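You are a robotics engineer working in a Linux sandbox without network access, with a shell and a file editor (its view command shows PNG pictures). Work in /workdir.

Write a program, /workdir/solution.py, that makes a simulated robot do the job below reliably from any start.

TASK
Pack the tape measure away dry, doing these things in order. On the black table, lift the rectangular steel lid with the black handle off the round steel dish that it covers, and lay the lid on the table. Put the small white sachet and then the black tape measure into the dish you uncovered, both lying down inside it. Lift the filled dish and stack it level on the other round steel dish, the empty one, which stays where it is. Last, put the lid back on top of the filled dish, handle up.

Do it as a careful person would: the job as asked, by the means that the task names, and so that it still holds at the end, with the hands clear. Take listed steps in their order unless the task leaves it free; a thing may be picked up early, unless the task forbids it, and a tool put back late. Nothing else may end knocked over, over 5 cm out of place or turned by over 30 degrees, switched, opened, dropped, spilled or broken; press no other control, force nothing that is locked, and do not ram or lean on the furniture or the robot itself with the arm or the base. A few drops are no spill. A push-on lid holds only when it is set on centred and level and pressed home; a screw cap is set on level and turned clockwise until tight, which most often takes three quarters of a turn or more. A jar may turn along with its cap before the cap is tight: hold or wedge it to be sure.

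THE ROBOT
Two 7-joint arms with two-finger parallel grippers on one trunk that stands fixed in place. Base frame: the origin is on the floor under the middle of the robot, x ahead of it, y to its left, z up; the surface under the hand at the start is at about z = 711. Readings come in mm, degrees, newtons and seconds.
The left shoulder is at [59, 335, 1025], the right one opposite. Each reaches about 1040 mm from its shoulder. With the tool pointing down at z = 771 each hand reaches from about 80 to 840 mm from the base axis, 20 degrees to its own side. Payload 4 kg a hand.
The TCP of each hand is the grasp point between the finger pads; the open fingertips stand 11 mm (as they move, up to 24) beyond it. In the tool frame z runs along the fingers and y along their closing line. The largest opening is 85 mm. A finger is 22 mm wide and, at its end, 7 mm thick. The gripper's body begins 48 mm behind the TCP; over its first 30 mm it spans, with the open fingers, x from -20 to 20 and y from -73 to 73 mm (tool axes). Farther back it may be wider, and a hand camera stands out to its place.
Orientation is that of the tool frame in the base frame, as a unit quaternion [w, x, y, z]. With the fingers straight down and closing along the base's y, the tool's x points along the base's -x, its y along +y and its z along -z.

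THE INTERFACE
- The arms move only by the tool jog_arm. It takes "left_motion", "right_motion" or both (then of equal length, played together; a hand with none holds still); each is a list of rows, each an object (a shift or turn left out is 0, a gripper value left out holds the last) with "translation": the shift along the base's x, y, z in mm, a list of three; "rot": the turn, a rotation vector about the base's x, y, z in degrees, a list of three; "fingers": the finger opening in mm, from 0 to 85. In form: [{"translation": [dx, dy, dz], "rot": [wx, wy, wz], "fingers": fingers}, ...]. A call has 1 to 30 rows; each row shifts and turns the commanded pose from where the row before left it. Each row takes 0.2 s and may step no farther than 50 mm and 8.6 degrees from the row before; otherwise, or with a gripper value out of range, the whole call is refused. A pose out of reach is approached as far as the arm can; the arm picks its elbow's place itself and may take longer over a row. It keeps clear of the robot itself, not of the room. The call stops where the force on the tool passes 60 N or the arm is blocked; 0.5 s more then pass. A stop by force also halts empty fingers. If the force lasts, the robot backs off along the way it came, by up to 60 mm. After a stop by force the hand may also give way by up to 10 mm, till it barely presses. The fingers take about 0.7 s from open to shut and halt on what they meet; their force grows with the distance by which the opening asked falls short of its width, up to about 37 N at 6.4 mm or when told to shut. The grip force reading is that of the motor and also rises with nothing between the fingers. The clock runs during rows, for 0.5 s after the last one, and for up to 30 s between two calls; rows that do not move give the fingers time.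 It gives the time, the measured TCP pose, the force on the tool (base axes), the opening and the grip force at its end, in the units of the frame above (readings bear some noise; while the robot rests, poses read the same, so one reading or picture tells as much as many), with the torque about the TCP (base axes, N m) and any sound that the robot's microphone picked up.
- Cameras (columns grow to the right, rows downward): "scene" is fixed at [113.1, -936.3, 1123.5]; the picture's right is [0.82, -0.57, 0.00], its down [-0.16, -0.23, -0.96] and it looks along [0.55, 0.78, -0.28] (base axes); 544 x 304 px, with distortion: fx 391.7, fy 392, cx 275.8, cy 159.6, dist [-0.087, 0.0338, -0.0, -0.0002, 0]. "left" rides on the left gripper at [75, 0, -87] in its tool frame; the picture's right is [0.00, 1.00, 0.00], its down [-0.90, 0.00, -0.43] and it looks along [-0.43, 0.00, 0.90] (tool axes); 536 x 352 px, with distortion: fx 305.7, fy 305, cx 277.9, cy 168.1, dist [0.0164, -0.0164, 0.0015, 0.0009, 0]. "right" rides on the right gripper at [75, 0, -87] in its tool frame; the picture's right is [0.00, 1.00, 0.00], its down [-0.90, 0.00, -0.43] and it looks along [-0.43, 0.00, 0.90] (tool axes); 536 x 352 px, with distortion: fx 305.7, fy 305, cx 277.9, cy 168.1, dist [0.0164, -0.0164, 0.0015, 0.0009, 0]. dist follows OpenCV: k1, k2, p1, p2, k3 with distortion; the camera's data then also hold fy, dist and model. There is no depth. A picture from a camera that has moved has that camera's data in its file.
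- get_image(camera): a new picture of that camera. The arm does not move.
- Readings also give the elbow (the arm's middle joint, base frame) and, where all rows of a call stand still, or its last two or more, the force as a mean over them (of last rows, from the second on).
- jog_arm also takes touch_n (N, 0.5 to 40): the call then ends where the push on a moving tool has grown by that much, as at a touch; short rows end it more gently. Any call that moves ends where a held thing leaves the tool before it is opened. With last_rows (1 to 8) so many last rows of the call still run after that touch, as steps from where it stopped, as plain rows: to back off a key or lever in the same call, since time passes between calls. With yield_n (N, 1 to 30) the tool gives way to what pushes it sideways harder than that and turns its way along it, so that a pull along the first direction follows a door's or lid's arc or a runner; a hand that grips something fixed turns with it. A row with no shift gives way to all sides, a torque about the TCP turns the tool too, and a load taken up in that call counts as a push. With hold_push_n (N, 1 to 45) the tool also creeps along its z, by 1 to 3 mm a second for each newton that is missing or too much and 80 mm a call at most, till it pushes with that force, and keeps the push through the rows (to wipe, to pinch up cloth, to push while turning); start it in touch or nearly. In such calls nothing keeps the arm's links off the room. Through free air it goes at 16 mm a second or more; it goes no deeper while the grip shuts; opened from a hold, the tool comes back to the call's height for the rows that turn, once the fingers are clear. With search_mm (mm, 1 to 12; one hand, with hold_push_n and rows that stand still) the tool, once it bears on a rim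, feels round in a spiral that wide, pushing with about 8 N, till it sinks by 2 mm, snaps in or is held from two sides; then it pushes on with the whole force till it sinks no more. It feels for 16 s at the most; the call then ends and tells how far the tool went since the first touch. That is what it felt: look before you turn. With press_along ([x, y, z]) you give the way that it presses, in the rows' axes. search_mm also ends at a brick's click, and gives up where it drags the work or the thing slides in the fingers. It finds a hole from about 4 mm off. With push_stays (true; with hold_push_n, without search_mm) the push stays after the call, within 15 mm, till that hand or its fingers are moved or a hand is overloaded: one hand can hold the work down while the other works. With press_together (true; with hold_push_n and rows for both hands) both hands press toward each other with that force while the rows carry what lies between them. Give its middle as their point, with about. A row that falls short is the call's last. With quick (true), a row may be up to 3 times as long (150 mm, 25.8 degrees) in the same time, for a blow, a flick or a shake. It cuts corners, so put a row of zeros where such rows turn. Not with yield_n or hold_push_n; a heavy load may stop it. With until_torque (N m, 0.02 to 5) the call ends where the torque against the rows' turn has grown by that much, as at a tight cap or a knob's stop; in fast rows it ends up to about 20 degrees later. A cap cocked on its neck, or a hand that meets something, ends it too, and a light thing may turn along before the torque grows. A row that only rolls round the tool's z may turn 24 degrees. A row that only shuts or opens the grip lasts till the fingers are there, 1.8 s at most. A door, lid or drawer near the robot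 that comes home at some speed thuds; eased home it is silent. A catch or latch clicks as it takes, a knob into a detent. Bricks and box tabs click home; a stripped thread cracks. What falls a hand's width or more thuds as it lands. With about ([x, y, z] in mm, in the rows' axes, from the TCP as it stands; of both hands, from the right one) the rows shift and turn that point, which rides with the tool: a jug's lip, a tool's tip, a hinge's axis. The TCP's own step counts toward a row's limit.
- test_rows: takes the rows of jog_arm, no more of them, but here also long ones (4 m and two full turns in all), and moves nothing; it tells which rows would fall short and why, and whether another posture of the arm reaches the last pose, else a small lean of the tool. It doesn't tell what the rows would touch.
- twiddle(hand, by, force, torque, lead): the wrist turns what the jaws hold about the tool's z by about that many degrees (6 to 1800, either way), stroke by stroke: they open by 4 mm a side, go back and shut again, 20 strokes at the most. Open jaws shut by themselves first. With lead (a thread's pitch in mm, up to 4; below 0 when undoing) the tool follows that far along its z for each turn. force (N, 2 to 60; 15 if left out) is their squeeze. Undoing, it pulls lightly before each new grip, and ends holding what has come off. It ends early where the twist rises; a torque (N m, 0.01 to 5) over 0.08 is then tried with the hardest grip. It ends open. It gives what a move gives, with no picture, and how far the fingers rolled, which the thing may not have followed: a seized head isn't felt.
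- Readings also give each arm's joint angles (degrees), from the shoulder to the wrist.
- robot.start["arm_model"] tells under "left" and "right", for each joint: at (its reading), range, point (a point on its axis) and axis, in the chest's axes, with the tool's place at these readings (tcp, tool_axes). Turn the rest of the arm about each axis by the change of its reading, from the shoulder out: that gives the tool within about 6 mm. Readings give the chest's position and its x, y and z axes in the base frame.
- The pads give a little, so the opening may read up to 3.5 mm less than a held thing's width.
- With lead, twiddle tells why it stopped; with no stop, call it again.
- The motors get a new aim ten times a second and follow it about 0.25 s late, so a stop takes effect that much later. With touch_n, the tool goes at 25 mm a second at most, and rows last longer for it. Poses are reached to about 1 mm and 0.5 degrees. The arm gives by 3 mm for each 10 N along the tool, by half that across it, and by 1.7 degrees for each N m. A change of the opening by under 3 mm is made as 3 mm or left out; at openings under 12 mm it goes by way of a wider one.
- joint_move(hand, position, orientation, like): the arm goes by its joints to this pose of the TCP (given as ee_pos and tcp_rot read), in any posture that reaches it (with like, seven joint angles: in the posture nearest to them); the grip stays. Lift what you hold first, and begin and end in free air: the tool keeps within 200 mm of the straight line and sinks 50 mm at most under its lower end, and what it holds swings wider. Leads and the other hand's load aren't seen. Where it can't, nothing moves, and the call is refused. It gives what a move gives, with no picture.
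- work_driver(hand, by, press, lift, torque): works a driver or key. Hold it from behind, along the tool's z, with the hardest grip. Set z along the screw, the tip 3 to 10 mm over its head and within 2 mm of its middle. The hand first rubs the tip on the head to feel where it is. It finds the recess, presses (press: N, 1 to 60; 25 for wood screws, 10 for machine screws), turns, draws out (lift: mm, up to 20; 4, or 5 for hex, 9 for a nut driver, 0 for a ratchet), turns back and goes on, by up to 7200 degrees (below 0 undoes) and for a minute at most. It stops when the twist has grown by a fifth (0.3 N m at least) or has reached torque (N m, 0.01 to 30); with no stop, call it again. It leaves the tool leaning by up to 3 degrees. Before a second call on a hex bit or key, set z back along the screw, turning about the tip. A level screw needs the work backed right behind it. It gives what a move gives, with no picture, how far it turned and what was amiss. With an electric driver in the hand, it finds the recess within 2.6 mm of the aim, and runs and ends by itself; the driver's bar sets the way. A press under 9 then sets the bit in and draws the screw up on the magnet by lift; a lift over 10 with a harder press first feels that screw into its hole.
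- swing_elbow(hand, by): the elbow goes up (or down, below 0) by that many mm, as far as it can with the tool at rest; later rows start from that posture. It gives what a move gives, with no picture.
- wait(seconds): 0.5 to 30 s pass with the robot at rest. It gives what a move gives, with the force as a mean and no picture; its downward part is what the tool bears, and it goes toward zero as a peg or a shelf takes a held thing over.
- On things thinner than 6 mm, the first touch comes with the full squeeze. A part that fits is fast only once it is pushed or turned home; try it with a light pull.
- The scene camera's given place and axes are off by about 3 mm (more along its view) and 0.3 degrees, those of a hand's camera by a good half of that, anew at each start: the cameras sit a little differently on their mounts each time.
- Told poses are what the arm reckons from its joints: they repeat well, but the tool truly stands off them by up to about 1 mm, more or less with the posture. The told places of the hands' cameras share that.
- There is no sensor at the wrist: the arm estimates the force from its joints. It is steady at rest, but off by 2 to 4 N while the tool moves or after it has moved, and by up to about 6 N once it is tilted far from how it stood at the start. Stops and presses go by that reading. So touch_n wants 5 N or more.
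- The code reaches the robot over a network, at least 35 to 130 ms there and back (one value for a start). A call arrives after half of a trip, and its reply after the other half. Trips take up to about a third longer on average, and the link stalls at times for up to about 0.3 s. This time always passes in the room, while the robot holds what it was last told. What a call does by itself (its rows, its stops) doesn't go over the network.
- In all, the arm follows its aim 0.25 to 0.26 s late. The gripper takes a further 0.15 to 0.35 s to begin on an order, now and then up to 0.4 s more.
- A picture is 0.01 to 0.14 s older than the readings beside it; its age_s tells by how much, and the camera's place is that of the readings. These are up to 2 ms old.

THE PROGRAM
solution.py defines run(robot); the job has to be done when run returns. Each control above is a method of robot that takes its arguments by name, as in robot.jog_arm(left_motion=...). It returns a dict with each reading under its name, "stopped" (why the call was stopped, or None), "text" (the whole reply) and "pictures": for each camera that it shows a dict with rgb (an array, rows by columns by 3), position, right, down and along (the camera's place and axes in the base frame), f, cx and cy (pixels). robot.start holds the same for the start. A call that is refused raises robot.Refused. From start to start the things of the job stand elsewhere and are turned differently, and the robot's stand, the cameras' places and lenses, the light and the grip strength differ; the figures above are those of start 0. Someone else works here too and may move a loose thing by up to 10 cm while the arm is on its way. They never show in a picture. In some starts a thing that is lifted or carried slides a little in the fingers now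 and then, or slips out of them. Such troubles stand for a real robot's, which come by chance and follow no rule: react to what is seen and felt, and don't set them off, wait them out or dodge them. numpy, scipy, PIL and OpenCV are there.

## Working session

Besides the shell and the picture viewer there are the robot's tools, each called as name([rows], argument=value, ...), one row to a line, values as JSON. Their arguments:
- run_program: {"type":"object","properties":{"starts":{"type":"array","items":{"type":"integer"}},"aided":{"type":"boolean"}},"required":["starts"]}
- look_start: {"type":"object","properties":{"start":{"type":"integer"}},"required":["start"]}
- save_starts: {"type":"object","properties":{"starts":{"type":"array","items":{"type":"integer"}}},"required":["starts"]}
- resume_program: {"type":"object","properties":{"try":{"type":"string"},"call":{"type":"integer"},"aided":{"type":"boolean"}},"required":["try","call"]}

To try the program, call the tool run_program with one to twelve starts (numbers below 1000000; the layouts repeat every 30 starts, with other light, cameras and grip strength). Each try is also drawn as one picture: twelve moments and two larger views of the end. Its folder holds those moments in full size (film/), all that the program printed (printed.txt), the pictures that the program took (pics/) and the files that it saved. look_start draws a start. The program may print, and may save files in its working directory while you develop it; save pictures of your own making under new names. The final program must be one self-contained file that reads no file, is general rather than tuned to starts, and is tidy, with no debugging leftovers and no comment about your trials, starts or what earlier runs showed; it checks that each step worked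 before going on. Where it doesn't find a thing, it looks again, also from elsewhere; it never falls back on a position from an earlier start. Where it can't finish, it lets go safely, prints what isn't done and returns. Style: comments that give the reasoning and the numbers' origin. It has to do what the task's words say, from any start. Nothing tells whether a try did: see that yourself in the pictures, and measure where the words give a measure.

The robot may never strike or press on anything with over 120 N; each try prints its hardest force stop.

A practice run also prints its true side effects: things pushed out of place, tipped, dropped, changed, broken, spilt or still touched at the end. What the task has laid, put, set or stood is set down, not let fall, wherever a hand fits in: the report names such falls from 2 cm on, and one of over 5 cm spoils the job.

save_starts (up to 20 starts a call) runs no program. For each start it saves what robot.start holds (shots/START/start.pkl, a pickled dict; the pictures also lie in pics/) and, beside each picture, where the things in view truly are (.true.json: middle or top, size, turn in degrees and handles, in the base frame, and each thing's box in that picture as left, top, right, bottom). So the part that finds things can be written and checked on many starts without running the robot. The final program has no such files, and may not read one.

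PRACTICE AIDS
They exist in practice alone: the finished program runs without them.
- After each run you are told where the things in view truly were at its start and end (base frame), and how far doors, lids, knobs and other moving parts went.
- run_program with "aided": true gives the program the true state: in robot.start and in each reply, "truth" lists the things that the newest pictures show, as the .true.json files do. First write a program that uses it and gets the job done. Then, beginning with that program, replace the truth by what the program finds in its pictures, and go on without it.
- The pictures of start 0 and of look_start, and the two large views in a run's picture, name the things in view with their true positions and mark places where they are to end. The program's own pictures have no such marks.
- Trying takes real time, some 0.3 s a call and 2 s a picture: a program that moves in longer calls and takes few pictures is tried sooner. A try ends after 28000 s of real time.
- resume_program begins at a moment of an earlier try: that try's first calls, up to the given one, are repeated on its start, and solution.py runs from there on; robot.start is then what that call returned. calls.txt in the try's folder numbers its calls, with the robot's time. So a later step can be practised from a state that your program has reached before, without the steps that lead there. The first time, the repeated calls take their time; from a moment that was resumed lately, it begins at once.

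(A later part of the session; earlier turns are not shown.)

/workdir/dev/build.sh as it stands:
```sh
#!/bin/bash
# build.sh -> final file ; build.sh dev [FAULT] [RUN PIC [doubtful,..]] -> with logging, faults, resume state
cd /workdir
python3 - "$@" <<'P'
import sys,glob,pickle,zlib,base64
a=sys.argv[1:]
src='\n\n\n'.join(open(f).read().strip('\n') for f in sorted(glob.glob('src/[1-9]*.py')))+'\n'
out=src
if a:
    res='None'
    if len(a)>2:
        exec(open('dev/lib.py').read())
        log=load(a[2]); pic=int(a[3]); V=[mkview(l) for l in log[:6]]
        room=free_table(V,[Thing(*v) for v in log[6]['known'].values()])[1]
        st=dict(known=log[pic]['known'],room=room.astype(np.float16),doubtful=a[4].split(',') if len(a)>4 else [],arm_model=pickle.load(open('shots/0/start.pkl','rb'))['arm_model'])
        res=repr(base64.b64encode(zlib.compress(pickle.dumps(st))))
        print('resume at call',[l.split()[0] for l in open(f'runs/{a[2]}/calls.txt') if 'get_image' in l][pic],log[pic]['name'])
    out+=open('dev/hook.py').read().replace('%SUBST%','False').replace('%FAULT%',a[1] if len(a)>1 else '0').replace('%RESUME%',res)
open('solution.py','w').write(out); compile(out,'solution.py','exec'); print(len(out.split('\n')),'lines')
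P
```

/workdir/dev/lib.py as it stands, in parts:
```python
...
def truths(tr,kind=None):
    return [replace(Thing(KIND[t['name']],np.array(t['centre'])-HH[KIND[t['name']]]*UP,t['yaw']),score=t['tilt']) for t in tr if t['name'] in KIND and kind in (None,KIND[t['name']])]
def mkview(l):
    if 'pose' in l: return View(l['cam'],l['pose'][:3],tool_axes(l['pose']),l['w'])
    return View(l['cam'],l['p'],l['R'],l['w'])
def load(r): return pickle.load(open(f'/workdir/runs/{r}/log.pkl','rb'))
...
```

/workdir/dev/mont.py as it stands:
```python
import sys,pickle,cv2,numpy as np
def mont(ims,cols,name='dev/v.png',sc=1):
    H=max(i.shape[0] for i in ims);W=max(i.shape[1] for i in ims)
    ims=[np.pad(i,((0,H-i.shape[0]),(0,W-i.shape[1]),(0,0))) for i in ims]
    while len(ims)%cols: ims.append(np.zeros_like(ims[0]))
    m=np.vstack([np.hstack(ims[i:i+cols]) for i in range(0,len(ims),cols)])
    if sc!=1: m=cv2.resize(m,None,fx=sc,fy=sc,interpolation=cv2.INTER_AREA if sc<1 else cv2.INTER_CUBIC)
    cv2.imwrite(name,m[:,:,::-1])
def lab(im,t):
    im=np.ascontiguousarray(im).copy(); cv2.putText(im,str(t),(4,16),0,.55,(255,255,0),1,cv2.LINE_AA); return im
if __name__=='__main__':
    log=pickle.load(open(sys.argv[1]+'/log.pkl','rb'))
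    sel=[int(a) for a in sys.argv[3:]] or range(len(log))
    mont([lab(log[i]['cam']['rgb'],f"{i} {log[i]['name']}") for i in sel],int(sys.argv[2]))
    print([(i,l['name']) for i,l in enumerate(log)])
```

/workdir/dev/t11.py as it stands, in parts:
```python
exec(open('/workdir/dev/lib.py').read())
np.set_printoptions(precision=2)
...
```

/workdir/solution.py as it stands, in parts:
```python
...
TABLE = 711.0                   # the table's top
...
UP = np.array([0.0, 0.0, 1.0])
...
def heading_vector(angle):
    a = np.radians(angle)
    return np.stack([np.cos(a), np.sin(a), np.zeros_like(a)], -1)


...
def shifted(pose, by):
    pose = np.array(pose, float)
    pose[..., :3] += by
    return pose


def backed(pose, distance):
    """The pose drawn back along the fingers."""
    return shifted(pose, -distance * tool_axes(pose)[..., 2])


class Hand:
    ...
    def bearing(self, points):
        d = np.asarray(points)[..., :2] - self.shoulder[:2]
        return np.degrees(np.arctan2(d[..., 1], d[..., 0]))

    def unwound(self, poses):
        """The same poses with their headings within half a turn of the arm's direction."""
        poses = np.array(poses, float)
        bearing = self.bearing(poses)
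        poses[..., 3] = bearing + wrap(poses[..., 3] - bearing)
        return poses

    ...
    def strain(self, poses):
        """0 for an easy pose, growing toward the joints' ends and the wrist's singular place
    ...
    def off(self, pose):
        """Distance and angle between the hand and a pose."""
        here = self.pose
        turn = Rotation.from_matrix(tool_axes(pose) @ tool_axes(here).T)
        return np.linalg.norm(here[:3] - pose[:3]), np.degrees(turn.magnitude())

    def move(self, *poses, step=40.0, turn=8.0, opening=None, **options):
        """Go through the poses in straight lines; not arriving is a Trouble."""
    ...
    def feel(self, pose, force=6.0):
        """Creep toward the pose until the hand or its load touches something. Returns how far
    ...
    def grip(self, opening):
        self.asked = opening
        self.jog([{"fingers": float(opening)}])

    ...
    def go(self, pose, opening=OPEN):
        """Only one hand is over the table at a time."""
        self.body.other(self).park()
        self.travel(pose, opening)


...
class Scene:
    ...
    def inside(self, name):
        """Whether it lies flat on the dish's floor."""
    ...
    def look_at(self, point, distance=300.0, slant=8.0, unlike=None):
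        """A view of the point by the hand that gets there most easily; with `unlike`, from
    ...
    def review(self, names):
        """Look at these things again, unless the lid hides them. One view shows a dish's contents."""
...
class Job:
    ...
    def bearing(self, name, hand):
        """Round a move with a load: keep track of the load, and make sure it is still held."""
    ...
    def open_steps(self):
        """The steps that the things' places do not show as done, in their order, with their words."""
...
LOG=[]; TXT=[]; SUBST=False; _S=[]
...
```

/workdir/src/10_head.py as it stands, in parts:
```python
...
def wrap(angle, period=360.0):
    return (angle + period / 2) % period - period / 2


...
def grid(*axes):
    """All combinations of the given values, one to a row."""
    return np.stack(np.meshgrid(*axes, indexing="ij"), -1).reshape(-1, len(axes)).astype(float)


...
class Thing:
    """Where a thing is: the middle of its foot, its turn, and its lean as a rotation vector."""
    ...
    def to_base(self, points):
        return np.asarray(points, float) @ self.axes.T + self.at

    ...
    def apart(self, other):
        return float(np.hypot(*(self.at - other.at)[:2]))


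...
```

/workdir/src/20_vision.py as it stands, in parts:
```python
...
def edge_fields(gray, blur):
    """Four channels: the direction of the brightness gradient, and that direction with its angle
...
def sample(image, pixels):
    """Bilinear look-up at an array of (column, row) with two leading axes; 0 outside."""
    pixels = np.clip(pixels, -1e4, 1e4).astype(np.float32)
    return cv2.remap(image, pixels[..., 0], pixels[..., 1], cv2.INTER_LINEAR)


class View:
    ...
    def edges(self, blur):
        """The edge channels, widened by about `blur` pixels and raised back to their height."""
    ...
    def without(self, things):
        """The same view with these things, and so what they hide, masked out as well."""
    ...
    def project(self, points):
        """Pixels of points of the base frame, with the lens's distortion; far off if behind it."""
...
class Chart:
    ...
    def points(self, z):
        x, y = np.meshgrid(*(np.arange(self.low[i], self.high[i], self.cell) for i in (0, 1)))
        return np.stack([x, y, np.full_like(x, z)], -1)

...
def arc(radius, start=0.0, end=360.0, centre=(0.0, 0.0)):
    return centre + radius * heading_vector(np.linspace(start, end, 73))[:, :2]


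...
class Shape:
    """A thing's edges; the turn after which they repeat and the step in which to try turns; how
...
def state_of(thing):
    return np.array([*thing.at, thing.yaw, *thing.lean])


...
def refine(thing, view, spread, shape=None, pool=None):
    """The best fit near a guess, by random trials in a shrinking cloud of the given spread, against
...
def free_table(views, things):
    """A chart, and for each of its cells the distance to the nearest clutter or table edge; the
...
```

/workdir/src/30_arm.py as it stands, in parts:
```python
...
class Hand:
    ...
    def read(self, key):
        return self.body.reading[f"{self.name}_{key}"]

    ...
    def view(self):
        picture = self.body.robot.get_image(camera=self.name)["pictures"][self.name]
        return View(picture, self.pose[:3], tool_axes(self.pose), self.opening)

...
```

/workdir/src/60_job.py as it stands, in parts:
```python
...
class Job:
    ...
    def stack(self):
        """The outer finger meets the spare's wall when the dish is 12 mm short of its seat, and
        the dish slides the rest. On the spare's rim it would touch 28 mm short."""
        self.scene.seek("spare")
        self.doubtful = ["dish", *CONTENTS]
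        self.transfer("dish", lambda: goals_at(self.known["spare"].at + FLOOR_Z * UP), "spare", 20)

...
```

```bash
cd /workdir; dev/build.sh dev 0; cat >> solution.py <<'E'

def _run(robot):
    job=Job(robot); sc=job.scene; rng=np.random.default_rng(int(time.time())%1000)
    for _ in range(6):
        try:
            sc.review(job.doubtful); job.doubtful=[]
            if sc.table and sc.inside('sachet'): break
            job.open_steps()[0][0]()
        except Trouble: pass
    def tape():
        for l in LOG[::-1]:
            for t in l['truth'] or []:
                if t['name']=='tape measure': return t
    sc.look_at(sc.known['tape'].at,260); out=[]
    for n in range(11):
        try:
            t=tape(); c=np.array(t['centre']); dish=sc.known['dish']
            standing=50<t['tilt']<130
            best=None
            for hand in job.body.hands:
                for flip in (0,180):
                    pose=hand.unwound(np.array([c[0],c[1],c[2]+(22 if standing else 14),t['yaw']+flip+(0 if standing else 90),0,0]))
                    s=hand.strain(pose)+0.1*(hand.off(hand.rest)[0]<20)
                    if best is None or s<best[0]: best=(s,hand,pose)
            _,hand,pose=best
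            hand.go(backed(pose,75),60 if standing else 78); hand.move(backed(pose,40)); hand.feel(pose); hand.grip(0)
            up=shifted(hand.pose,(TABLE+60-t['foot_top_z'][0])*UP); hand.move(up,step=22)
            a=hand.bearing(dish.at)+180+rng.uniform(-70,70) if dish.at[0]>700 else rng.uniform(200,290)
            spot=dish.at+rng.uniform(50,100)*heading_vector(np.array(a))
            goal=np.array([spot[0],spot[1],up[2],hand.bearing(spot)+rng.uniform(-70,70),0,rng.choice([0,0,25,-25]) if standing else 0])
            hand.move(goal,step=22,turn=6); hand.grip(85); hand.move(shifted(goal,60*UP))
            v=sc.look_at(spot+40*UP,260,8); t=tape()
            v=sc.look_at(np.array(t['centre']),340,28,v)
            t=tape(); d=[x for x in LOG[-1]['truth'] if x['name']=='steel parts dish']
            d=min(d,key=lambda x:np.hypot(*(x['centre'][:2]-dish.at[:2]))); dish.at[:2]=d['centre'][:2]
            out.append(f"{len(LOG)-2}:t{t['tilt']}z{t['centre'][2]:.0f}r{np.hypot(*(t['centre'][:2]-dish.at[:2])):.0f}")
        except Trouble as e:
            out.append('X'); hand.grip(85); sc.look_at(np.array(tape()['centre']),300)
    print(' '.join(out))
E
```

```text
1627 lines
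```

run_program(starts=[31,39,45,49], aided=true)

```text
start 31: the program ran to its end; ended at 417 s after 289 calls; force stops 0; side effects: none; picture: runs/017_start31/film.png
truly, at the start (base frame, mm): parts bath lid middle [536.0, 64.0, 772.0], turned 90.0 degrees; black card table top [616.0, -66.0, 711.0], turned 90.0 degrees; desiccant sachet middle [844.0, 206.0, 713.0], turned -13.0 degrees; steel parts dish middle [536.0, 64.0, 732.0], turned 90.0 degrees; tape measure middle [487.0, -159.0, 728.0], turned 118.0 degrees; steel parts dish middle [638.0, 280.0, 732.0], turned 24.0 degrees; test supply middle [513.0, 540.0, 763.0], turned 90.0 degrees; tape lock slide middle [513.0, -149.0, 725.0], slid to 0.0 (shut 0.0, open 6.0); tape hook middle [502.0, -135.0, 725.0], slid to -0.0 (shut 0.0, open 210.0); mobile phone middle [632.0, -121.0, 716.0], turned 57.0 degrees; test supply power key middle [595.0, 576.0, 738.0], slid to -0.0 (shut 0.0, open 2.0); yellow square head middle [338.0, -190.0, 721.0], slid to -0.0 (shut -20.0, open 301.0); combination square middle [331.0, -40.0, 717.0], turned 76.0 degrees; red test probe middle [750.0, 497.0, 722.0], turned -90.0 degrees; test supply plug middle [367.0, 670.0, 811.0], turned 90.0 degrees; test supply cord middle [397.0, 643.0, 731.0]
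truly, at the end (base frame, mm): parts bath lid middle [742.0, 95.0, 730.0], turned 120.0 degrees; black card table top [616.0, -66.0, 711.0], turned 90.0 degrees; desiccant sachet middle [538.0, 35.0, 727.0], turned -7.0 degrees; steel parts dish middle [541.0, 67.0, 732.0], turned 89.0 degrees; tape measure middle [456.0, -25.0, 728.0], turned 21.0 degrees; steel parts dish middle [638.0, 280.0, 732.0], turned 24.0 degrees; combination square middle [330.0, -39.0, 717.0], turned 76.0 degrees; square lock nut middle [329.0, -178.0, 724.0], turned to 180.0 degrees (shut 0.0, open 180.0); tape lock slide middle [465.0, -51.0, 725.0], slid to 2.5 (shut 0.0, open 6.0); yellow square head middle [338.0, -189.0, 721.0], slid to -0.0 (shut -20.0, open 301.0); tape hook middle [478.0, -42.0, 725.0], slid to -0.0 (shut 0.0, open 210.0); short bush bracket middle [327.0, -419.0, 780.0], turned to 0.0 degrees (shut 0.0, open 45.0); blue bleed nipple cap middle [577.0, -470.0, 788.0], turned 99.0 degrees; far sway bar arm middle [234.0, -543.0, 753.0], turned to -0.0 degrees (shut 0.0, open 25.0); mobile phone middle [634.0, -122.0, 716.0], turned 56.0 degrees; sway bar middle [769.0, -490.0, 757.0], turned 99.0 degrees
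truly, parts that move: tape lock slide slides from 0 (shut) to 6 (open) mm: 0 at the start, 0 to 2.5 on the way, 2.5 at the end; tape hook slides from 0 (shut) to 210 (open) mm: -0 at the start, -0 to -0 on the way, -0 at the end; test supply power key slides from 0 (shut) to 2 (open) mm: -0 at the start, -0 to -0 on the way, -0 at the end; yellow square head slides from -20 (shut) to 301 (open) mm: -0 at the start, -0 to -0 on the way, -0 at the end; short bush bracket turns from 0 (shut) to 45 (open) degrees: 0 at the start, 0 to 0 on the way, 0 at the end; far sway bar arm turns from 0 (shut) to 25 (open) degrees: -0 at the start, -0 to -0 on the way, -0 at the end; square lock nut turns from 0 (shut) to 180 (open) degrees: 180 at the start, 180 to 180 on the way, 180 at the end; phone power key slides from 0 (shut) to 1 (open) mm: -0 at the start, -0 to -0 on the way, -0 at the end
20:t90z738r105 22:t180z728r155 24:t0z728r164 26:t168z729r168 28:t0z728r168 30:t90z742r107 32:t90z756r37 34:t90z753r14 36:t90z739r100 38:t90z739r107 40:t0z728r125
bad 0 notfound 1 slid 0 pics 42

start 39: the program ran to its end; ended at 378 s after 283 calls; force stops 0; side effects: none; picture: runs/017_start39/film.png
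truly, at the start (base frame, mm): parts bath lid middle [586.0, 63.0, 772.0], turned 90.0 degrees; black card table top [666.0, -66.0, 711.0], turned 90.0 degrees; desiccant sachet middle [725.0, 112.0, 713.0], turned 155.0 degrees; steel parts dish middle [586.0, 63.0, 732.0], turned 90.0 degrees; tape measure middle [485.0, -129.0, 728.0], turned -86.0 degrees; steel parts dish middle [886.0, 169.0, 732.0], turned -157.0 degrees; tape hook middle [462.0, -145.0, 725.0], slid to -0.0 (shut 0.0, open 210.0); tape lock slide middle [457.0, -127.0, 725.0], slid to 0.0 (shut 0.0, open 6.0); yellow square head middle [388.0, -190.0, 721.0], slid to -0.0 (shut -20.0, open 301.0); test supply middle [563.0, 540.0, 763.0], turned 90.0 degrees; mobile phone middle [681.0, -121.0, 716.0], turned 57.0 degrees; combination square middle [381.0, -40.0, 717.0], turned 76.0 degrees; short bush bracket middle [377.0, -419.0, 780.0], turned to 0.0 degrees (shut 0.0, open 45.0); red test probe middle [800.0, 497.0, 722.0], turned -90.0 degrees; sway bar middle [818.0, -490.0, 757.0], turned 99.0 degrees
truly, at the end (base frame, mm): parts bath lid middle [676.0, 256.0, 730.0], turned 180.0 degrees; black card table top [666.0, -66.0, 711.0], turned 90.0 degrees; steel parts dish middle [589.0, 63.0, 732.0], turned 91.0 degrees; tape measure middle [593.0, 78.0, 745.0], turned 107.0 degrees; steel parts dish middle [886.0, 169.0, 732.0], turned -157.0 degrees; combination square middle [381.0, -40.0, 717.0], turned 76.0 degrees; short bush bracket middle [377.0, -419.0, 780.0], turned to 0.0 degrees (shut 0.0, open 45.0); tape lock slide middle [620.0, 84.0, 746.0], slid to 1.1 (shut 0.0, open 6.0); tape hook middle [612.0, 99.0, 746.0], slid to -0.0 (shut 0.0, open 210.0); yellow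 square head middle [388.0, -190.0, 721.0], slid to -0.0 (shut -20.0, open 301.0); blue bleed nipple cap middle [627.0, -470.0, 788.0], turned 99.0 degrees; mobile phone middle [683.0, -123.0, 716.0], turned 56.0 degrees; far sway bar arm middle [284.0, -544.0, 753.0], turned to -0.0 degrees (shut 0.0, open 25.0); sway bar middle [818.0, -490.0, 757.0], turned 99.0 degrees
truly, parts that move: tape hook slides from 0 (shut) to 210 (open) mm: -0 at the start, -0 to -0 on the way, -0 at the end; tape lock slide slides from 0 (shut) to 6 (open) mm: 0 at the start, 0 to 1.1 on the way, 1.1 at the end; yellow square head slides from -20 (shut) to 301 (open) mm: -0 at the start, -0 to -0 on the way, -0 at the end; short bush bracket turns from 0 (shut) to 45 (open) degrees: 0 at the start, 0 to 0 on the way, 0 at the end; far sway bar arm turns from 0 (shut) to 25 (open) degrees: -0 at the start, -0 to -0 on the way, -0 at the end; square lock nut turns from 0 (shut) to 180 (open) degrees: 180 at the start, 180 to 180 on the way, 180 at the end; loom connector turns from -15 (shut) to 60 (open) degrees: -1.1 at the start, -1.1 to -1.1 on the way, -1.1 at the end; phone volume key slides from 0 (shut) to 1 (open) mm: -0 at the start, -0 to -0 on the way, -0 at the end
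20:t173z730r146 22:t0z728r170 24:t9z746r11 26:t53z743r104 28:t179z746r27 30:t167z743r35 32:t0z746r33 X 35:t180z728r149 37:t90z753r30 39:t7z745r16
bad 0 notfound 1 slid 0 pics 41

start 45: the program ran to its end; ended at 421 s after 282 calls; force stops 0; side effects: none; picture: runs/017_start45/film.png
truly, at the start (base frame, mm): parts bath lid middle [536.0, 64.0, 772.0], turned 90.0 degrees; black card table top [616.0, -66.0, 711.0], turned 90.0 degrees; desiccant sachet middle [805.0, 100.0, 713.0], turned 29.0 degrees; steel parts dish middle [536.0, 64.0, 732.0], turned 90.0 degrees; tape measure middle [472.0, -114.0, 728.0], turned -163.0 degrees; steel parts dish middle [848.0, 220.0, 732.0], turned 4.0 degrees; test supply middle [513.0, 540.0, 763.0], turned 90.0 degrees; tape hook middle [451.0, -95.0, 725.0], slid to -0.0 (shut 0.0, open 210.0); mobile phone middle [632.0, -121.0, 716.0], turned 57.0 degrees; yellow square head middle [338.0, -190.0, 721.0], slid to -0.0 (shut -20.0, open 301.0); short bush bracket middle [327.0, -419.0, 780.0], turned to 0.0 degrees (shut 0.0, open 45.0); sway bar middle [769.0, -490.0, 757.0], turned 99.0 degrees; combination square middle [331.0, -40.0, 717.0], turned 76.0 degrees; red test probe middle [750.0, 497.0, 722.0], turned -90.0 degrees; loom connector middle [828.0, -320.0, 802.0], turned to -1.1 degrees (shut -15.0, open 60.0); test supply plug middle [367.0, 670.0, 811.0], turned 90.0 degrees
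truly, at the end (base frame, mm): parts bath lid middle [631.0, 255.0, 730.0], turned 180.0 degrees; black card table top [616.0, -66.0, 711.0], turned 90.0 degrees; desiccant sachet middle [508.0, 48.0, 727.0], turned 30.0 degrees; steel parts dish middle [535.0, 63.0, 732.0], turned 91.0 degrees; tape measure middle [450.0, 7.0, 739.0], turned 115.0 degrees; steel parts dish middle [848.0, 220.0, 732.0], turned 4.0 degrees; tape lock slide middle [440.0, 33.0, 745.0], slid to 0.2 (shut 0.0, open 6.0); tape hook middle [441.0, 31.0, 727.0], slid to -0.0 (shut 0.0, open 210.0); short bush bracket middle [327.0, -419.0, 780.0], turned to 0.0 degrees (shut 0.0, open 45.0); blue bleed nipple cap middle [577.0, -470.0, 788.0], turned 99.0 degrees; combination square middle [328.0, -39.0, 717.0], turned 77.0 degrees; far sway bar arm middle [234.0, -543.0, 753.0], turned to -0.0 degrees (shut 0.0, open 25.0); yellow square head middle [338.0, -189.0, 721.0], slid to -0.0 (shut -20.0, open 301.0); square lock nut middle [329.0, -178.0, 724.0], turned to 180.0 degrees (shut 0.0, open 180.0); mobile phone middle [633.0, -122.0, 716.0], turned 56.0 degrees; sway bar middle [769.0, -490.0, 757.0], turned 99.0 degrees
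truly, parts that move: tape hook slides from 0 (shut) to 210 (open) mm: -0 at the start, -0 to -0 on the way, -0 at the end; yellow square head slides from -20 (shut) to 301 (open) mm: -0 at the start, -0 to -0 on the way, -0 at the end; short bush bracket turns from 0 (shut) to 45 (open) degrees: 0 at the start, 0 to 0 on the way, 0 at the end; loom connector turns from -15 (shut) to 60 (open) degrees: -1.1 at the start, -1.1 to -1.1 on the way, -1.1 at the end; far sway bar arm turns from 0 (shut) to 25 (open) degrees: -0 at the start, -0 to -0 on the way, -0 at the end; square lock nut turns from 0 (shut) to 180 (open) degrees: 180 at the start, 180 to 180 on the way, 180 at the end; tape lock slide slides from 0 (shut) to 6 (open) mm: 0 at the start, 0 to 0.5 on the way, 0.2 at the end; phone power key slides from 0 (shut) to 1 (open) mm: -0 at the start, -0 to -0 on the way, -0 at the end
20:t90z738r126 22:t90z739r185 24:t180z728r155 26:t4z729r146 28:t90z739r138 30:t168z729r147 X 33:t90z739r127 35:t0z728r188 37:t0z728r230 39:t90z739r102
bad 0 notfound 1 slid 0 pics 41

start 49: the program ran to its end; ended at 434 s after 291 calls; force stops 0; side effects: none; picture: runs/017_start49/film.png
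truly, at the start (base frame, mm): parts bath lid middle [586.0, 113.0, 772.0], turned 90.0 degrees; black card table top [666.0, -16.0, 711.0], turned 90.0 degrees; desiccant sachet middle [878.0, 82.0, 713.0], turned 126.0 degrees; steel parts dish middle [586.0, 113.0, 732.0], turned 90.0 degrees; tape measure middle [529.0, -56.0, 728.0], turned -121.0 degrees; steel parts dish middle [624.0, 313.0, 732.0], turned -83.0 degrees; test supply middle [563.0, 590.0, 763.0], turned 90.0 degrees; square lock nut middle [379.0, -129.0, 724.0], turned to 180.0 degrees (shut 0.0, open 180.0); yellow square head middle [388.0, -140.0, 721.0], slid to 0.0 (shut -20.0, open 301.0); tape hook middle [501.0, -56.0, 725.0], slid to -0.0 (shut 0.0, open 210.0); tape lock slide middle [507.0, -39.0, 725.0], slid to 0.0 (shut 0.0, open 6.0); short bush bracket middle [377.0, -369.0, 780.0], turned to 0.0 degrees (shut 0.0, open 45.0); combination square middle [381.0, 10.0, 717.0], turned 76.0 degrees; mobile phone middle [681.0, -71.0, 716.0], turned 57.0 degrees; red test probe middle [800.0, 547.0, 722.0], turned -90.0 degrees
truly, at the end (base frame, mm): parts bath lid middle [839.0, 268.0, 730.0], turned 90.0 degrees; black card table top [666.0, -16.0, 711.0], turned 90.0 degrees; desiccant sachet middle [574.0, 146.0, 727.0], turned -142.0 degrees; steel parts dish middle [587.0, 114.0, 732.0], turned 91.0 degrees; tape measure middle [620.0, -28.0, 732.0], turned 105.0 degrees; steel parts dish middle [624.0, 313.0, 732.0], turned -83.0 degrees; phone volume key middle [699.0, -117.0, 717.0], slid to -0.0 (shut 0.0, open 1.0); mobile phone middle [682.0, -72.0, 716.0], turned 57.0 degrees; tape lock slide middle [647.0, -24.0, 733.0], slid to 0.4 (shut 0.0, open 6.0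); tape hook middle [639.0, -8.0, 730.0], slid to -0.0 (shut 0.0, open 210.0); phone power key middle [727.0, -75.0, 717.0], slid to -0.0 (shut 0.0, open 1.0); sway bar middle [818.0, -440.0, 757.0], turned 99.0 degrees; yellow square head middle [388.0, -140.0, 721.0], slid to -0.0 (shut -20.0, open 301.0); square lock nut middle [379.0, -129.0, 724.0], turned to 180.0 degrees (shut 0.0, open 180.0); test supply middle [563.0, 590.0, 763.0], turned 90.0 degrees; loom tail middle [923.0, -323.0, 800.0], turned to 0.0 degrees (shut -50.0, open 50.0)
truly, parts that move: square lock nut turns from 0 (shut) to 180 (open) degrees: 180 at the start, 180 to 180 on the way, 180 at the end; yellow square head slides from -20 (shut) to 301 (open) mm: 0 at the start, 0 to 0 on the way, -0 at the end; tape hook slides from 0 (shut) to 210 (open) mm: -0 at the start, -0 to -0 on the way, -0 at the end; tape lock slide slides from 0 (shut) to 6 (open) mm: 0 at the start, 0 to 0.4 on the way, 0.4 at the end; short bush bracket turns from 0 (shut) to 45 (open) degrees: 0 at the start, 0 to 0 on the way, 0 at the end; far sway bar arm turns from 0 (shut) to 25 (open) degrees: -0 at the start, -0 to -0 on the way, -0 at the end; phone power key slides from 0 (shut) to 1 (open) mm: -0 at the start, -0 to -0 on the way, -0 at the end; phone volume key slides from 0 (shut) to 1 (open) mm: -0 at the start, -0 to -0 on the way, -0 at the end
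21:t168z729r159 23:t0z728r147 25:t90z753r28 27:t0z728r203 29:t90z739r128 31:t180z728r150 33:t168z743r31 35:t90z739r112 37:t168z743r29 39:t90z739r120 41:t10z732r146
bad 0 notfound 1 slid 0 pics 43
```

```bash
cd /workdir; cat > dev/tum.py <<'E'
exec(open('/workdir/dev/lib.py').read())
def cases():
    out=[]
    for r in ('017_start31','017_start39','017_start45','017_start49'):
        L=load(r); txt=[l for l in open(f'/workdir/runs/{r}/printed.txt') if 'z7' in l][0]
        for w in txt.split():
            if ':' in w:
                i=int(w.split(':')[0]); t=[t for t in L[i+1]['truth'] if t['name']=='tape measure']
                if t: out.append((r,i,L,t[0]))
    return out
if __name__=='__main__':
    ims=[]
    for r,i,L,t in cases():
        if t['tilt']<12: continue
        for j in (i,i+1):
            v=mkview(L[j]); u=v.project(np.array(t['centre'])); h=int(48*v.picture['f']/np.linalg.norm(t['centre']-v.position))
            im=np.pad(v.rgb,((150,150),(150,150),(0,0)))[int(u[1])+150-h:int(u[1])+150+h,int(u[0])+150-h:int(u[0])+150+h]
            im=(255*(np.clip(im/160,0,1))**0.7).astype(np.uint8); im=cv2.resize(im,(156,156),interpolation=cv2.INTER_CUBIC)
            cv2.putText(im,f"{r[-2:]}#{j} t{t['tilt']}",(2,12),0,0.42,(255,255,0),1); ims.append((t['tilt']>130,im))
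    ims=[m for _,m in sorted(ims,key=lambda x:x[0])]
    while len(ims)%10: ims.append(ims[0]*0)
    cv2.imwrite('/workdir/dev/v.png',np.vstack([np.hstack(ims[k:k+10]) for k in range(0,len(ims),10)])[...,::-1])
E
python3 dev/tum.py
```

```text
(no output)
```

View /workdir/dev/v.png

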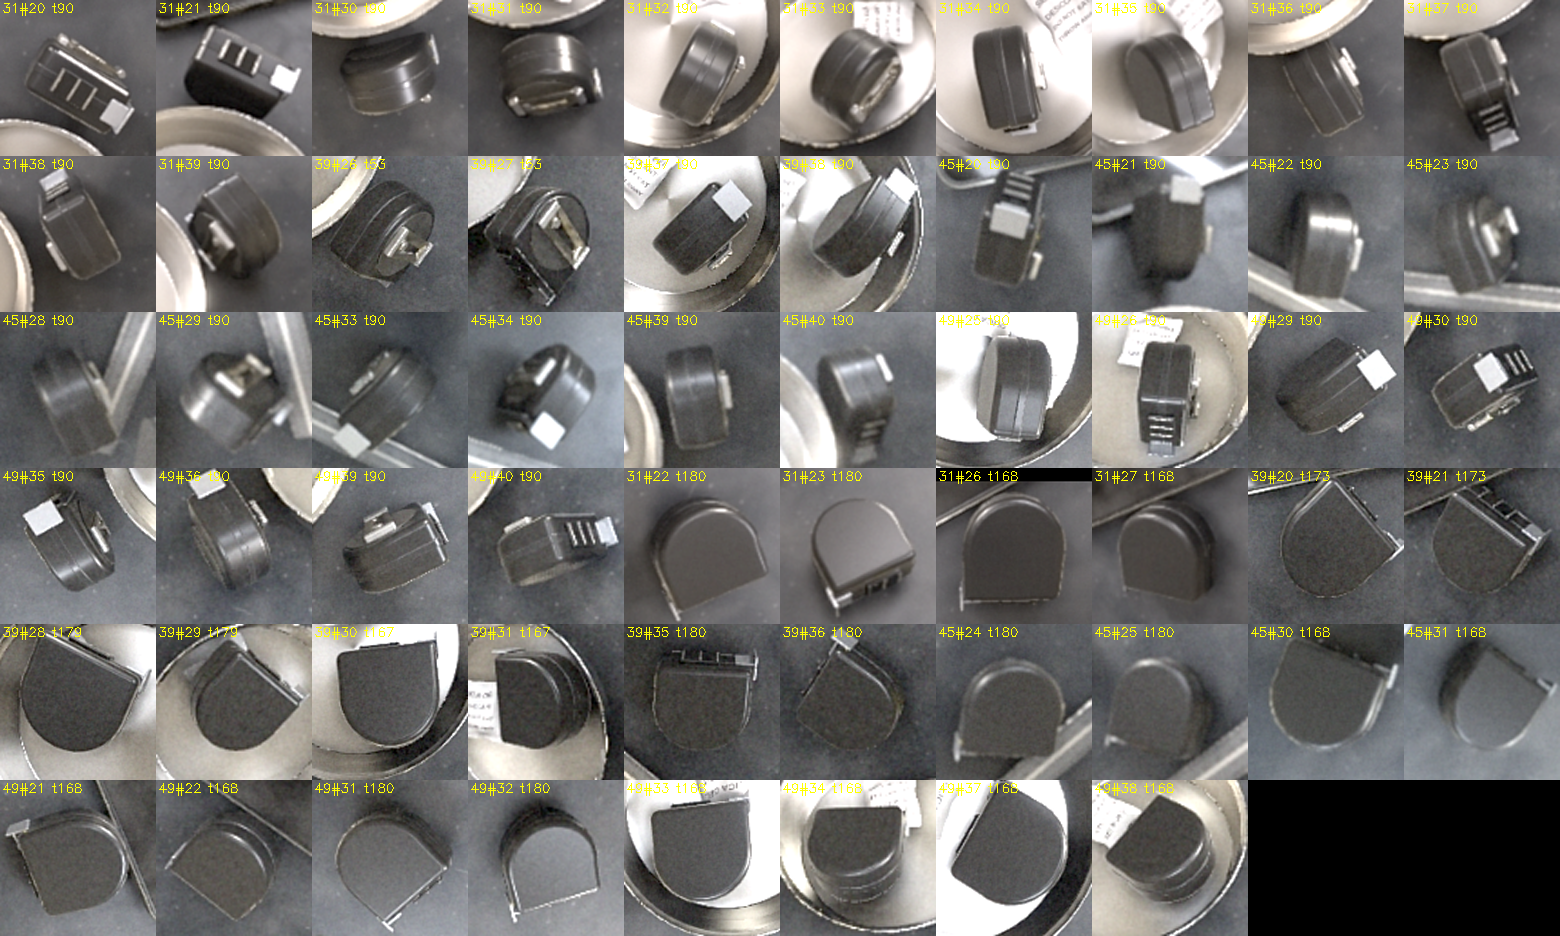

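```bash
cd /workdir; cat > dev/t12.py <<'E'
exec(open('/workdir/dev/tum.py').read().split("if __name__")[0])
ims=[]
C=cases()
for r,i,L,t in [C[k] for k in (0,3,5,11,13,18,22,23,25,31,33,36)]:
    v=mkview(L[i]); rgb=cv2.GaussianBlur(v.rgb,(0,0),2.0)
    c=np.log((rgb[...,2]+5)/(rgb[...,0]+5)); m=np.median(c[v.clear>0])
    im=np.clip(128+(c-m)*700,0,255).astype(np.uint8); im=np.dstack([im]*3)
    u=v.project(np.array(t['centre'])); cv2.circle(im,(int(u[0]),int(u[1])),3,(255,0,0),-1)
    ims.append(cv2.resize(im,(400,263)))
cv2.imwrite('/workdir/dev/v.png',np.vstack([np.hstack(ims[k:k+4]) for k in range(0,12,4)])[...,::-1])
E
python3 dev/t12.py
```

```text
(no output)
```

View /workdir/dev/v.png

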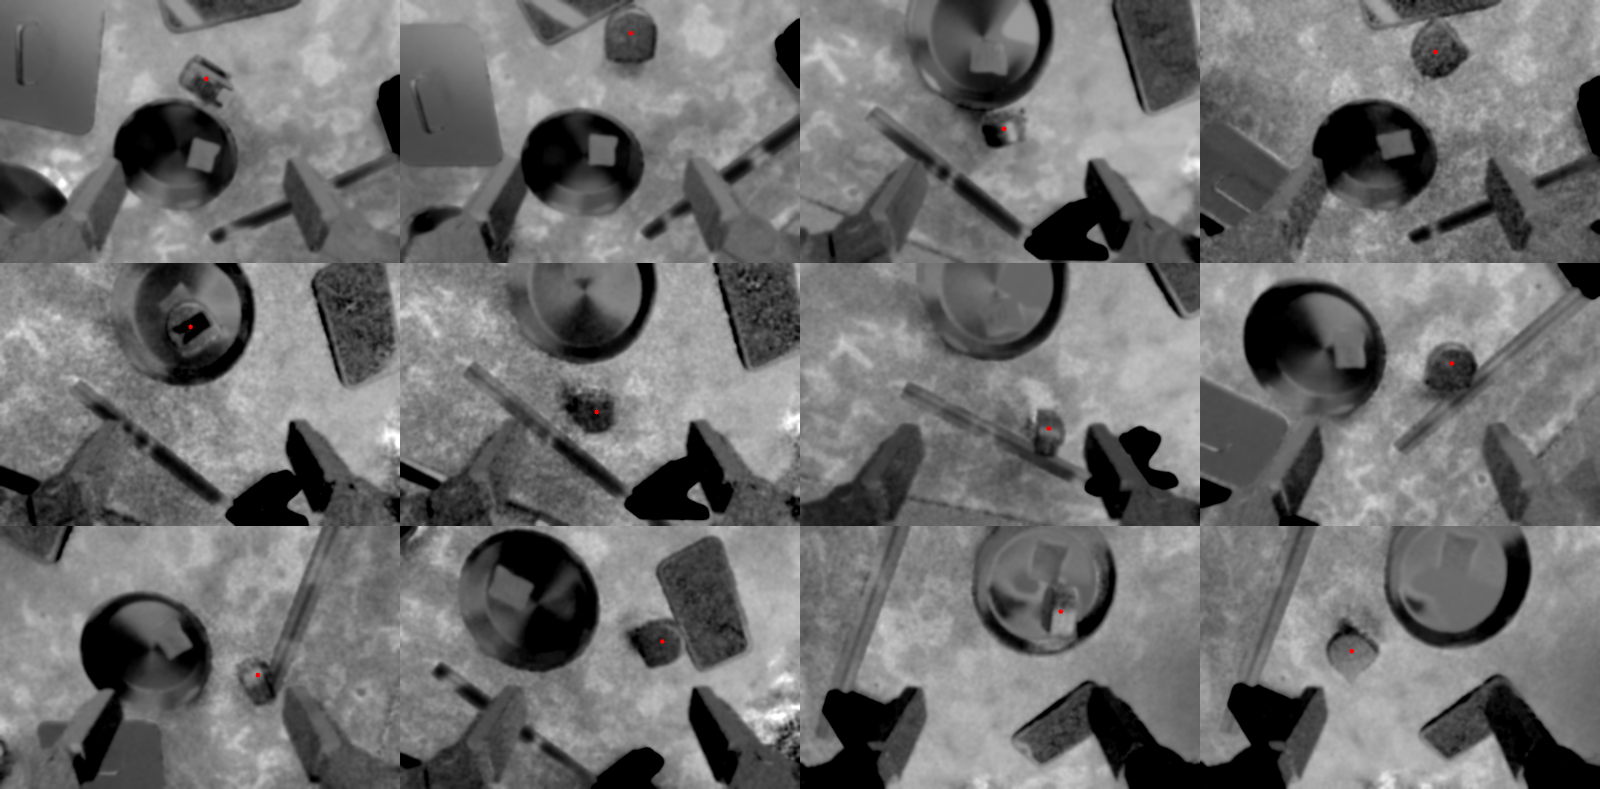

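```bash
cd /workdir; cat > dev/t13.py <<'E'
exec(open('/workdir/dev/tum.py').read().split("if __name__")[0])
from multiprocessing import Pool
D=np.vstack([arc(27,0,180,(0,0))[::6],[[-27,-24],[-24,-27],[24,-27],[27,-24]]])
CASE=np.vstack([np.column_stack([D*s,np.full(len(D),z)]) for s,z in ((0.97,6),(0.97,32))])
DIRS=heading_vector(np.arange(0,360,15))[:,:2]
DARK=float(sys.argv[1]); 
def sil(view,states,soft):
    axes=(Rotation.from_rotvec(np.pad(states[:,4:],((0,0),(0,1))),degrees=True)*Rotation.from_euler("z",states[:,3:4],degrees=True)).as_matrix()
    px=view.project(CASE@np.swapaxes(axes,1,2)+states[:,None,:3]).astype(np.float32)
    c=np.take_along_axis(px,np.argmax(px@DIRS.T.astype(np.float32),1)[...,None],1)
    side=np.roll(c,-1,1)-c; L=np.linalg.norm(side,axis=-1)
    n=np.stack([side[...,1],-side[...,0]],-1)/(L[...,None]+1e-9)
    P=np.concatenate([c+f*side for f in (1/6,.5,5/6)],1); n=np.tile(n,(1,3,1)); w=np.tile(L/L.sum(1,keepdims=True)/3,(1,3))
    F=sample(view.edges(soft*view.picture['f']/np.linalg.norm(states[0,:3]-view.position)),P)
    nx,ny=n[...,0],n[...,1]
    fit=np.minimum(DARK*(F[...,0]*nx+F[...,1]*ny)+(1-DARK)*(F[...,2]*(nx*nx-ny*ny)+F[...,3]*2*nx*ny),1)
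    return (fit*w).sum(1)/np.maximum((sample(view.clear,P)*w).sum(1),0.75)
_match=match
def match(shape,view,states,soft): return sil(view,states,soft)
SH=Shape(None,360,1,0.6,.7,.5)
def seeds(z,low,high):
    xy=grid(np.arange(low[0],high[0],6),np.arange(low[1],high[1],6))
    return xy
def find(view,z,low,high,room):
    xy=seeds(z,low,high); xy=xy[sample(view.clear,view.project(np.column_stack([xy,np.full(len(xy),z+25)])[None]))[0]>0.5]
    if not len(xy): return []
    cand=[]
    for lean,h,yaws,dirs in ((0,19,np.arange(0,360,45),[0]),(90,28,[0],np.arange(0,360,22.5))):
        for y in yaws:
            for d in dirs:
                t=Thing('tape',np.zeros(3),y+d*(lean>0),lean*heading_vector(np.array(d+0.))[:2])
                S=np.tile(state_of(t),(len(xy),1)); S[:,:3]=np.column_stack([xy,np.full(len(xy),z+h)])-19*t.axes[:,2]
                s=sil(view,S,2.5); k=np.argmax(s); cand.append((s[k],S[k]))
    cand.sort(key=lambda c:-c[0]); out=[]
    for s,S in cand[:8]:
        t=Thing('tape',S[:3],S[3],S[4:])
        out.append(refine(t,view,(3,3,1,25 if t.tilt else 15,6,6),SH))
    return out
def work(k):
    r,i,L,t=C[k]; res=[]
    known={n:Thing(*v) for n,v in L[i]['known'].items()}
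    chart,room=free_table([mkview(l) for l in L[:6]],[Thing(*v) for v in L[6]['known'].values()])
    for j in (i,i+1):
        t0=time.time(); v=mkview(L[j]); c=np.array(t['centre'])
        dish=min(truths(L[j]['truth'],'dish'),key=lambda d:d.apart(known['dish']),default=known['dish'])
        vt=v.without([dish,known['spare'],known['lid']])
        pts=v.project(chart.points(TABLE+3)[room<1]).astype(int); m=np.ones_like(v.clear)
        ok=(pts>=0).all(1)&(pts[:,0]<m.shape[1])&(pts[:,1]<m.shape[0]); m[pts[ok,1],pts[ok,0]]=0; vt.clear*=cv2.erode(m,np.ones((5,5)))
        F=find(vt,TABLE,c[:2]-150,c[:2]+150,room)+find(v,TABLE+14,dish.at[:2]-45,dish.at[:2]+45,room)
        F.sort(key=lambda f:-f.score); mid=lambda f:f.to_base([0,0,19])
        good=[f for f in F if np.hypot(*(mid(f)-c)[:2])<20]; bad=[f for f in F if np.hypot(*(mid(f)-c)[:2])>=20]
        g=good[0] if good else None
        res.append((f"s{g.score:.2f} e{np.hypot(*(mid(g)-c)[:2]):2.0f} t{g.tilt:2.0f} dy{wrap(np.degrees(np.arctan2(g.lean[1],g.lean[0]))-t['yaw'],180) if g.tilt>50 else 0:3.0f}" if g else ' '*19)+f" false{bad[0].score if bad else 0:.2f}")
    return f"{r[-2:]}#{i} t{t['tilt']:3d} z{t['centre'][2]:.0f} | "+' | '.join(res)+f" {time.time()-t0:.0f}s"
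C=[c for c in cases() if c[3]['tilt']>12]
cv2.setNumThreads(1)
with Pool(2) as p:
    for s in p.imap(work,range(len(C))): print(s,flush=True)
E
OMP_NUM_THREADS=1 python3 dev/t13.py 0.4
```

```text
31#20 t 90 z738 | s0.69 e11 t83 dy -1 false0.55 | s0.69 e 8 t118 dy-19 false0.43 0s
31#22 t180 z728 | s0.65 e 6 t25 dy  0 false0.46 | s0.51 e11 t 7 dy  0 false0.45 0s
31#26 t168 z729 | s0.65 e 5 t 9 dy  0 false0.53 | s0.66 e 1 t 2 dy  0 false0.33 0s
31#30 t 90 z742 | s0.64 e 5 t89 dy -0 false0.54 | s0.54 e10 t90 dy 24 false0.38 0s
31#32 t 90 z756 | s0.88 e 5 t94 dy -0 false0.27 | s0.79 e 5 t95 dy  3 false0.28 0s
31#34 t 90 z753 | s0.94 e 5 t92 dy -2 false0.31 | s0.68 e 6 t 8 dy  0 false0.26 0s
31#36 t 90 z739 | s0.65 e 4 t91 dy -2 false0.46 | s0.63 e18 t92 dy -2 false0.42 0s
31#38 t 90 z739 | s0.68 e10 t89 dy  2 false0.50 | s0.71 e 4 t90 dy -3 false0.54 0s
39#20 t173 z730 | s0.61 e 1 t15 dy  0 false0.47 | s0.57 e 9 t101 dy-12 false0.38 0s
39#26 t 53 z743 | s0.67 e 9 t14 dy  0 false0.48 | s0.66 e20 t93 dy-13 false0.68 0s
39#28 t179 z746 | s0.81 e 2 t 5 dy  0 false0.34 | s0.90 e 2 t 4 dy  0 false0.30 0s
39#30 t167 z743 | s0.82 e 4 t 4 dy  0 false0.35 | s0.84 e 3 t 2 dy  0 false0.38 0s
39#35 t180 z728 | s0.47 e 5 t 5 dy  0 false0.48 | s0.43 e 5 t81 dy 90 false0.47 0s
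39#37 t 90 z753 | s0.79 e 5 t86 dy -2 false0.47 | s0.63 e 7 t86 dy -7 false0.29 0s
45#20 t 90 z738 | s0.76 e 5 t87 dy  4 false0.62 | s0.65 e 2 t85 dy -6 false0.51 0s
45#22 t 90 z739 | s0.55 e 8 t99 dy -3 false0.44 | s0.47 e 9 t30 dy  0 false0.49 0s
45#24 t180 z728 | s0.48 e11 t18 dy  0 false0.44 | s0.46 e 4 t15 dy  0 false0.48 0s
45#28 t 90 z739 | s0.27 e 5 t 6 dy  0 false0.39 |                     false0.50 0s
45#30 t168 z729 | s0.63 e 7 t 6 dy  0 false0.37 | s0.71 e 7 t 7 dy  0 false0.43 0s
45#33 t 90 z739 |                     false0.46 | s0.49 e 7 t91 dy 88 false0.40 0s
45#39 t 90 z739 | s0.66 e 5 t87 dy -3 false0.50 | s0.55 e 6 t90 dy -1 false0.45 0s
49#21 t168 z729 | s0.60 e13 t67 dy-77 false0.53 | s0.53 e10 t109 dy -1 false0.49 0s
49#25 t 90 z753 | s0.80 e 2 t82 dy  4 false0.46 | s0.86 e 4 t91 dy -3 false0.59 0s
49#29 t 90 z739 | s0.62 e 3 t83 dy -5 false0.43 | s0.73 e 5 t94 dy -1 false0.54 0s
49#31 t180 z728 | s0.65 e10 t66 dy-84 false0.44 | s0.75 e 6 t 2 dy  0 false0.54 0s
49#33 t168 z743 | s0.87 e 8 t 5 dy  0 false0.50 | s0.82 e 5 t14 dy  0 false0.33 0s
49#35 t 90 z739 | s0.57 e19 t94 dy -1 false0.38 |                     false0.46 0s
49#37 t168 z743 | s0.92 e10 t64 dy -2 false0.32 | s0.91 e 3 t 7 dy  0 false0.34 0s
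49#39 t 90 z739 | s0.78 e 7 t100 dy -7 false0.45 | s0.66 e 0 t92 dy -6 false0.48 0s
```

```bash
cd /workdir; python3 - <<'E'
s=open('dev/t13.py').read()
a=s.index('def work(k)')
s=s[:a].replace("def sil(view,states,soft):","def sil1(view,states,soft):").replace("_match=match\n","def sil(views,states,soft): return np.mean([sil1(v,states,soft) for v in views],0)\n").replace("xy=xy[sample(view.clear,view.project(np.column_stack([xy,np.full(len(xy),z+25)])[None]))[0]>0.5]","xy=xy[np.all([sample(v.clear,v.project(np.column_stack([xy,np.full(len(xy),z+25)])[None]))[0]>0.5 for v in view],0)]").replace("0.6,.7,.5","float(sys.argv[3]),.7,.5")
s+='''
K=float(sys.argv[2])
def work(k):
    r,i,L,t=C[k]; res=[]
    known={n:Thing(*v) for n,v in L[i]['known'].items()}
    chart,room=free_table([mkview(l) for l in L[:6]],[Thing(*v) for v in L[6]['known'].values()])
    V=[];VT=[]
    for j in (i,i+1):
        t0=time.time(); v=mkview(L[j]); c=np.array(t['centre'])
        dish=min(truths(L[j]['truth'],'dish'),key=lambda d:d.apart(known['dish']),default=known['dish'])
        V.append(v); v=copy.copy(v)
        if K:
            rgb=cv2.GaussianBlur(v.rgb,(0,0),1.5); v.sharp=edge_fields((v.gray+20)*((rgb[...,2]+5)/(rgb[...,0]+5))**K-20,0.9)
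        vt=v.without([dish,known['spare'],known['lid']])
        pts=v.project(chart.points(TABLE+3)[room<1]).astype(int); m=np.ones_like(v.clear)
        ok=(pts>=0).all(1)&(pts[:,0]<m.shape[1])&(pts[:,1]<m.shape[0]); m[pts[ok,1],pts[ok,0]]=0; vt.clear*=cv2.erode(m,np.ones((5,5))); VT.append(vt)
    F=find(VT,TABLE,c[:2]-150,c[:2]+150,room)+find(V,TABLE+14,dish.at[:2]-45,dish.at[:2]+45,room)
    F.sort(key=lambda f:-f.score); mid=lambda f:f.to_base([0,0,19])
    good=[f for f in F if np.hypot(*(mid(f)-c)[:2])<20]; bad=[f for f in F if np.hypot(*(mid(f)-c)[:2])>=20]
    g=good[0] if good else None; fs=bad[0].score if bad else 0
    dy=wrap(np.degrees(np.arctan2(g.lean[1],g.lean[0]))-t['yaw'],180) if g and g.tilt>50 else 0
    okk=bool(g and g.score>fs and (g.tilt>50)==(t['tilt']<130) and abs(dy)<25)
    return okk,g.score if g else 0,fs,f"{r[-2:]}#{i} t{t['tilt']:3d} z{t['centre'][2]:.0f} | "+(f"s{g.score:.2f} e{np.hypot(*(mid(g)-c)[:2]):2.0f} dz{mid(g)[2]-c[2]:.0f} t{g.tilt:2.0f} dy{dy:3.0f}" if g else ' '*19)+f" false{fs:.2f}"
C=[c for c in cases() if c[3]['tilt']>12]
cv2.setNumThreads(1)
with Pool(2) as p: R=p.map(work,range(len(C)))
print(sys.argv[1:],'ok',sum(r[0] for r in R),'of',len(R),'true q',np.percentile([r[1] for r in R if r[0]],[0,10,25,50])*100,'false q',np.percentile([r[2] for r in R],[50,90,100])*100)
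for r in R:
    if not r[0] or len(sys.argv)>4: print('   ',r[3])
'''
open('dev/t14.py','w').write(s)
E
for a in "0.4 0 0.8" "0.4 1.5 0.8" "0.7 1.5 0.8" "0.7 3 0.8" "0.15 1.5 0.8"; do OMP_NUM_THREADS=1 python3 dev/t14.py $a; done
```

```text
['0.4', '0', '0.8'] ok 23 of 29 true q [36.8 45.2 50.1 62.6] false q [33.3 40.4 48. ]
    39#26 t 53 z743 | s0.50 e 8 dz-8 t11 dy  0 false0.40
    45#22 t 90 z739 | s0.42 e 7 dz-12 t21 dy  0 false0.38
    45#24 t180 z728 | s0.35 e 7 dz14 t80 dy-58 false0.31
    45#28 t 90 z739 | s0.26 e20 dz-0 t95 dy 67 false0.36
    45#33 t 90 z739 |                     false0.32
    45#39 t 90 z739 | s0.33 e 5 dz-7 t 3 dy  0 false0.38
['0.4', '1.5', '0.8'] ok 25 of 29 true q [40.1 48.6 53.3 67. ] false q [33.3 39.9 48.6]
    31#38 t 90 z739 | s0.50 e 8 dz-10 t 8 dy  0 false0.45
    39#26 t 53 z743 | s0.53 e 7 dz-12 t11 dy  0 false0.37
    45#24 t180 z728 | s0.40 e 5 dz6 t102 dy -6 false0.31
    45#33 t 90 z739 |                     false0.32
['0.7', '1.5', '0.8'] ok 20 of 29 true q [49.9 58.1 67.8 75.1] false q [39.7 48.7 52.3]
    31#30 t 90 z742 | s0.64 e 6 dz-15 t21 dy  0 false0.36
    31#38 t 90 z739 | s0.60 e 8 dz-10 t 9 dy  0 false0.52
    39#26 t 53 z743 | s0.61 e 7 dz-14 t22 dy  0 false0.52
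    45#24 t180 z728 | s0.50 e 4 dz14 t77 dy-10 false0.40
    45#28 t 90 z739 |                     false0.47
    45#33 t 90 z739 | s0.34 e18 dz-5 t106 dy 69 false0.45
    45#39 t 90 z739 | s0.44 e 9 dz-3 t100 dy 45 false0.41
    49#35 t 90 z739 | s0.46 e 4 dz-5 t 6 dy  0 false0.40
    49#39 t 90 z739 | s0.55 e 4 dz-10 t 8 dy  0 false0.45
['0.7', '3', '0.8'] ok 24 of 29 true q [51.4 62.1 70.2 78. ] false q [40.2 51.5 57.3]
    31#36 t 90 z739 | s0.57 e 7 dz-2 t97 dy  2 false0.57
    39#26 t 53 z743 | s0.63 e 7 dz-13 t10 dy  0 false0.53
    45#24 t180 z728 | s0.55 e 6 dz7 t97 dy -2 false0.40
    45#28 t 90 z739 | s0.44 e 5 dz-9 t26 dy  0 false0.47
    45#33 t 90 z739 |                     false0.45
['0.15', '1.5', '0.8'] ok 26 of 29 true q [40.5 48.  53.5 64.8] false q [33.6 38.3 46.9]
    39#26 t 53 z743 | s0.48 e 7 dz-12 t10 dy  0 false0.34
    45#24 t180 z728 | s0.41 e 5 dz3 t103 dy -7 false0.31
    45#33 t 90 z739 |                     false0.34
```

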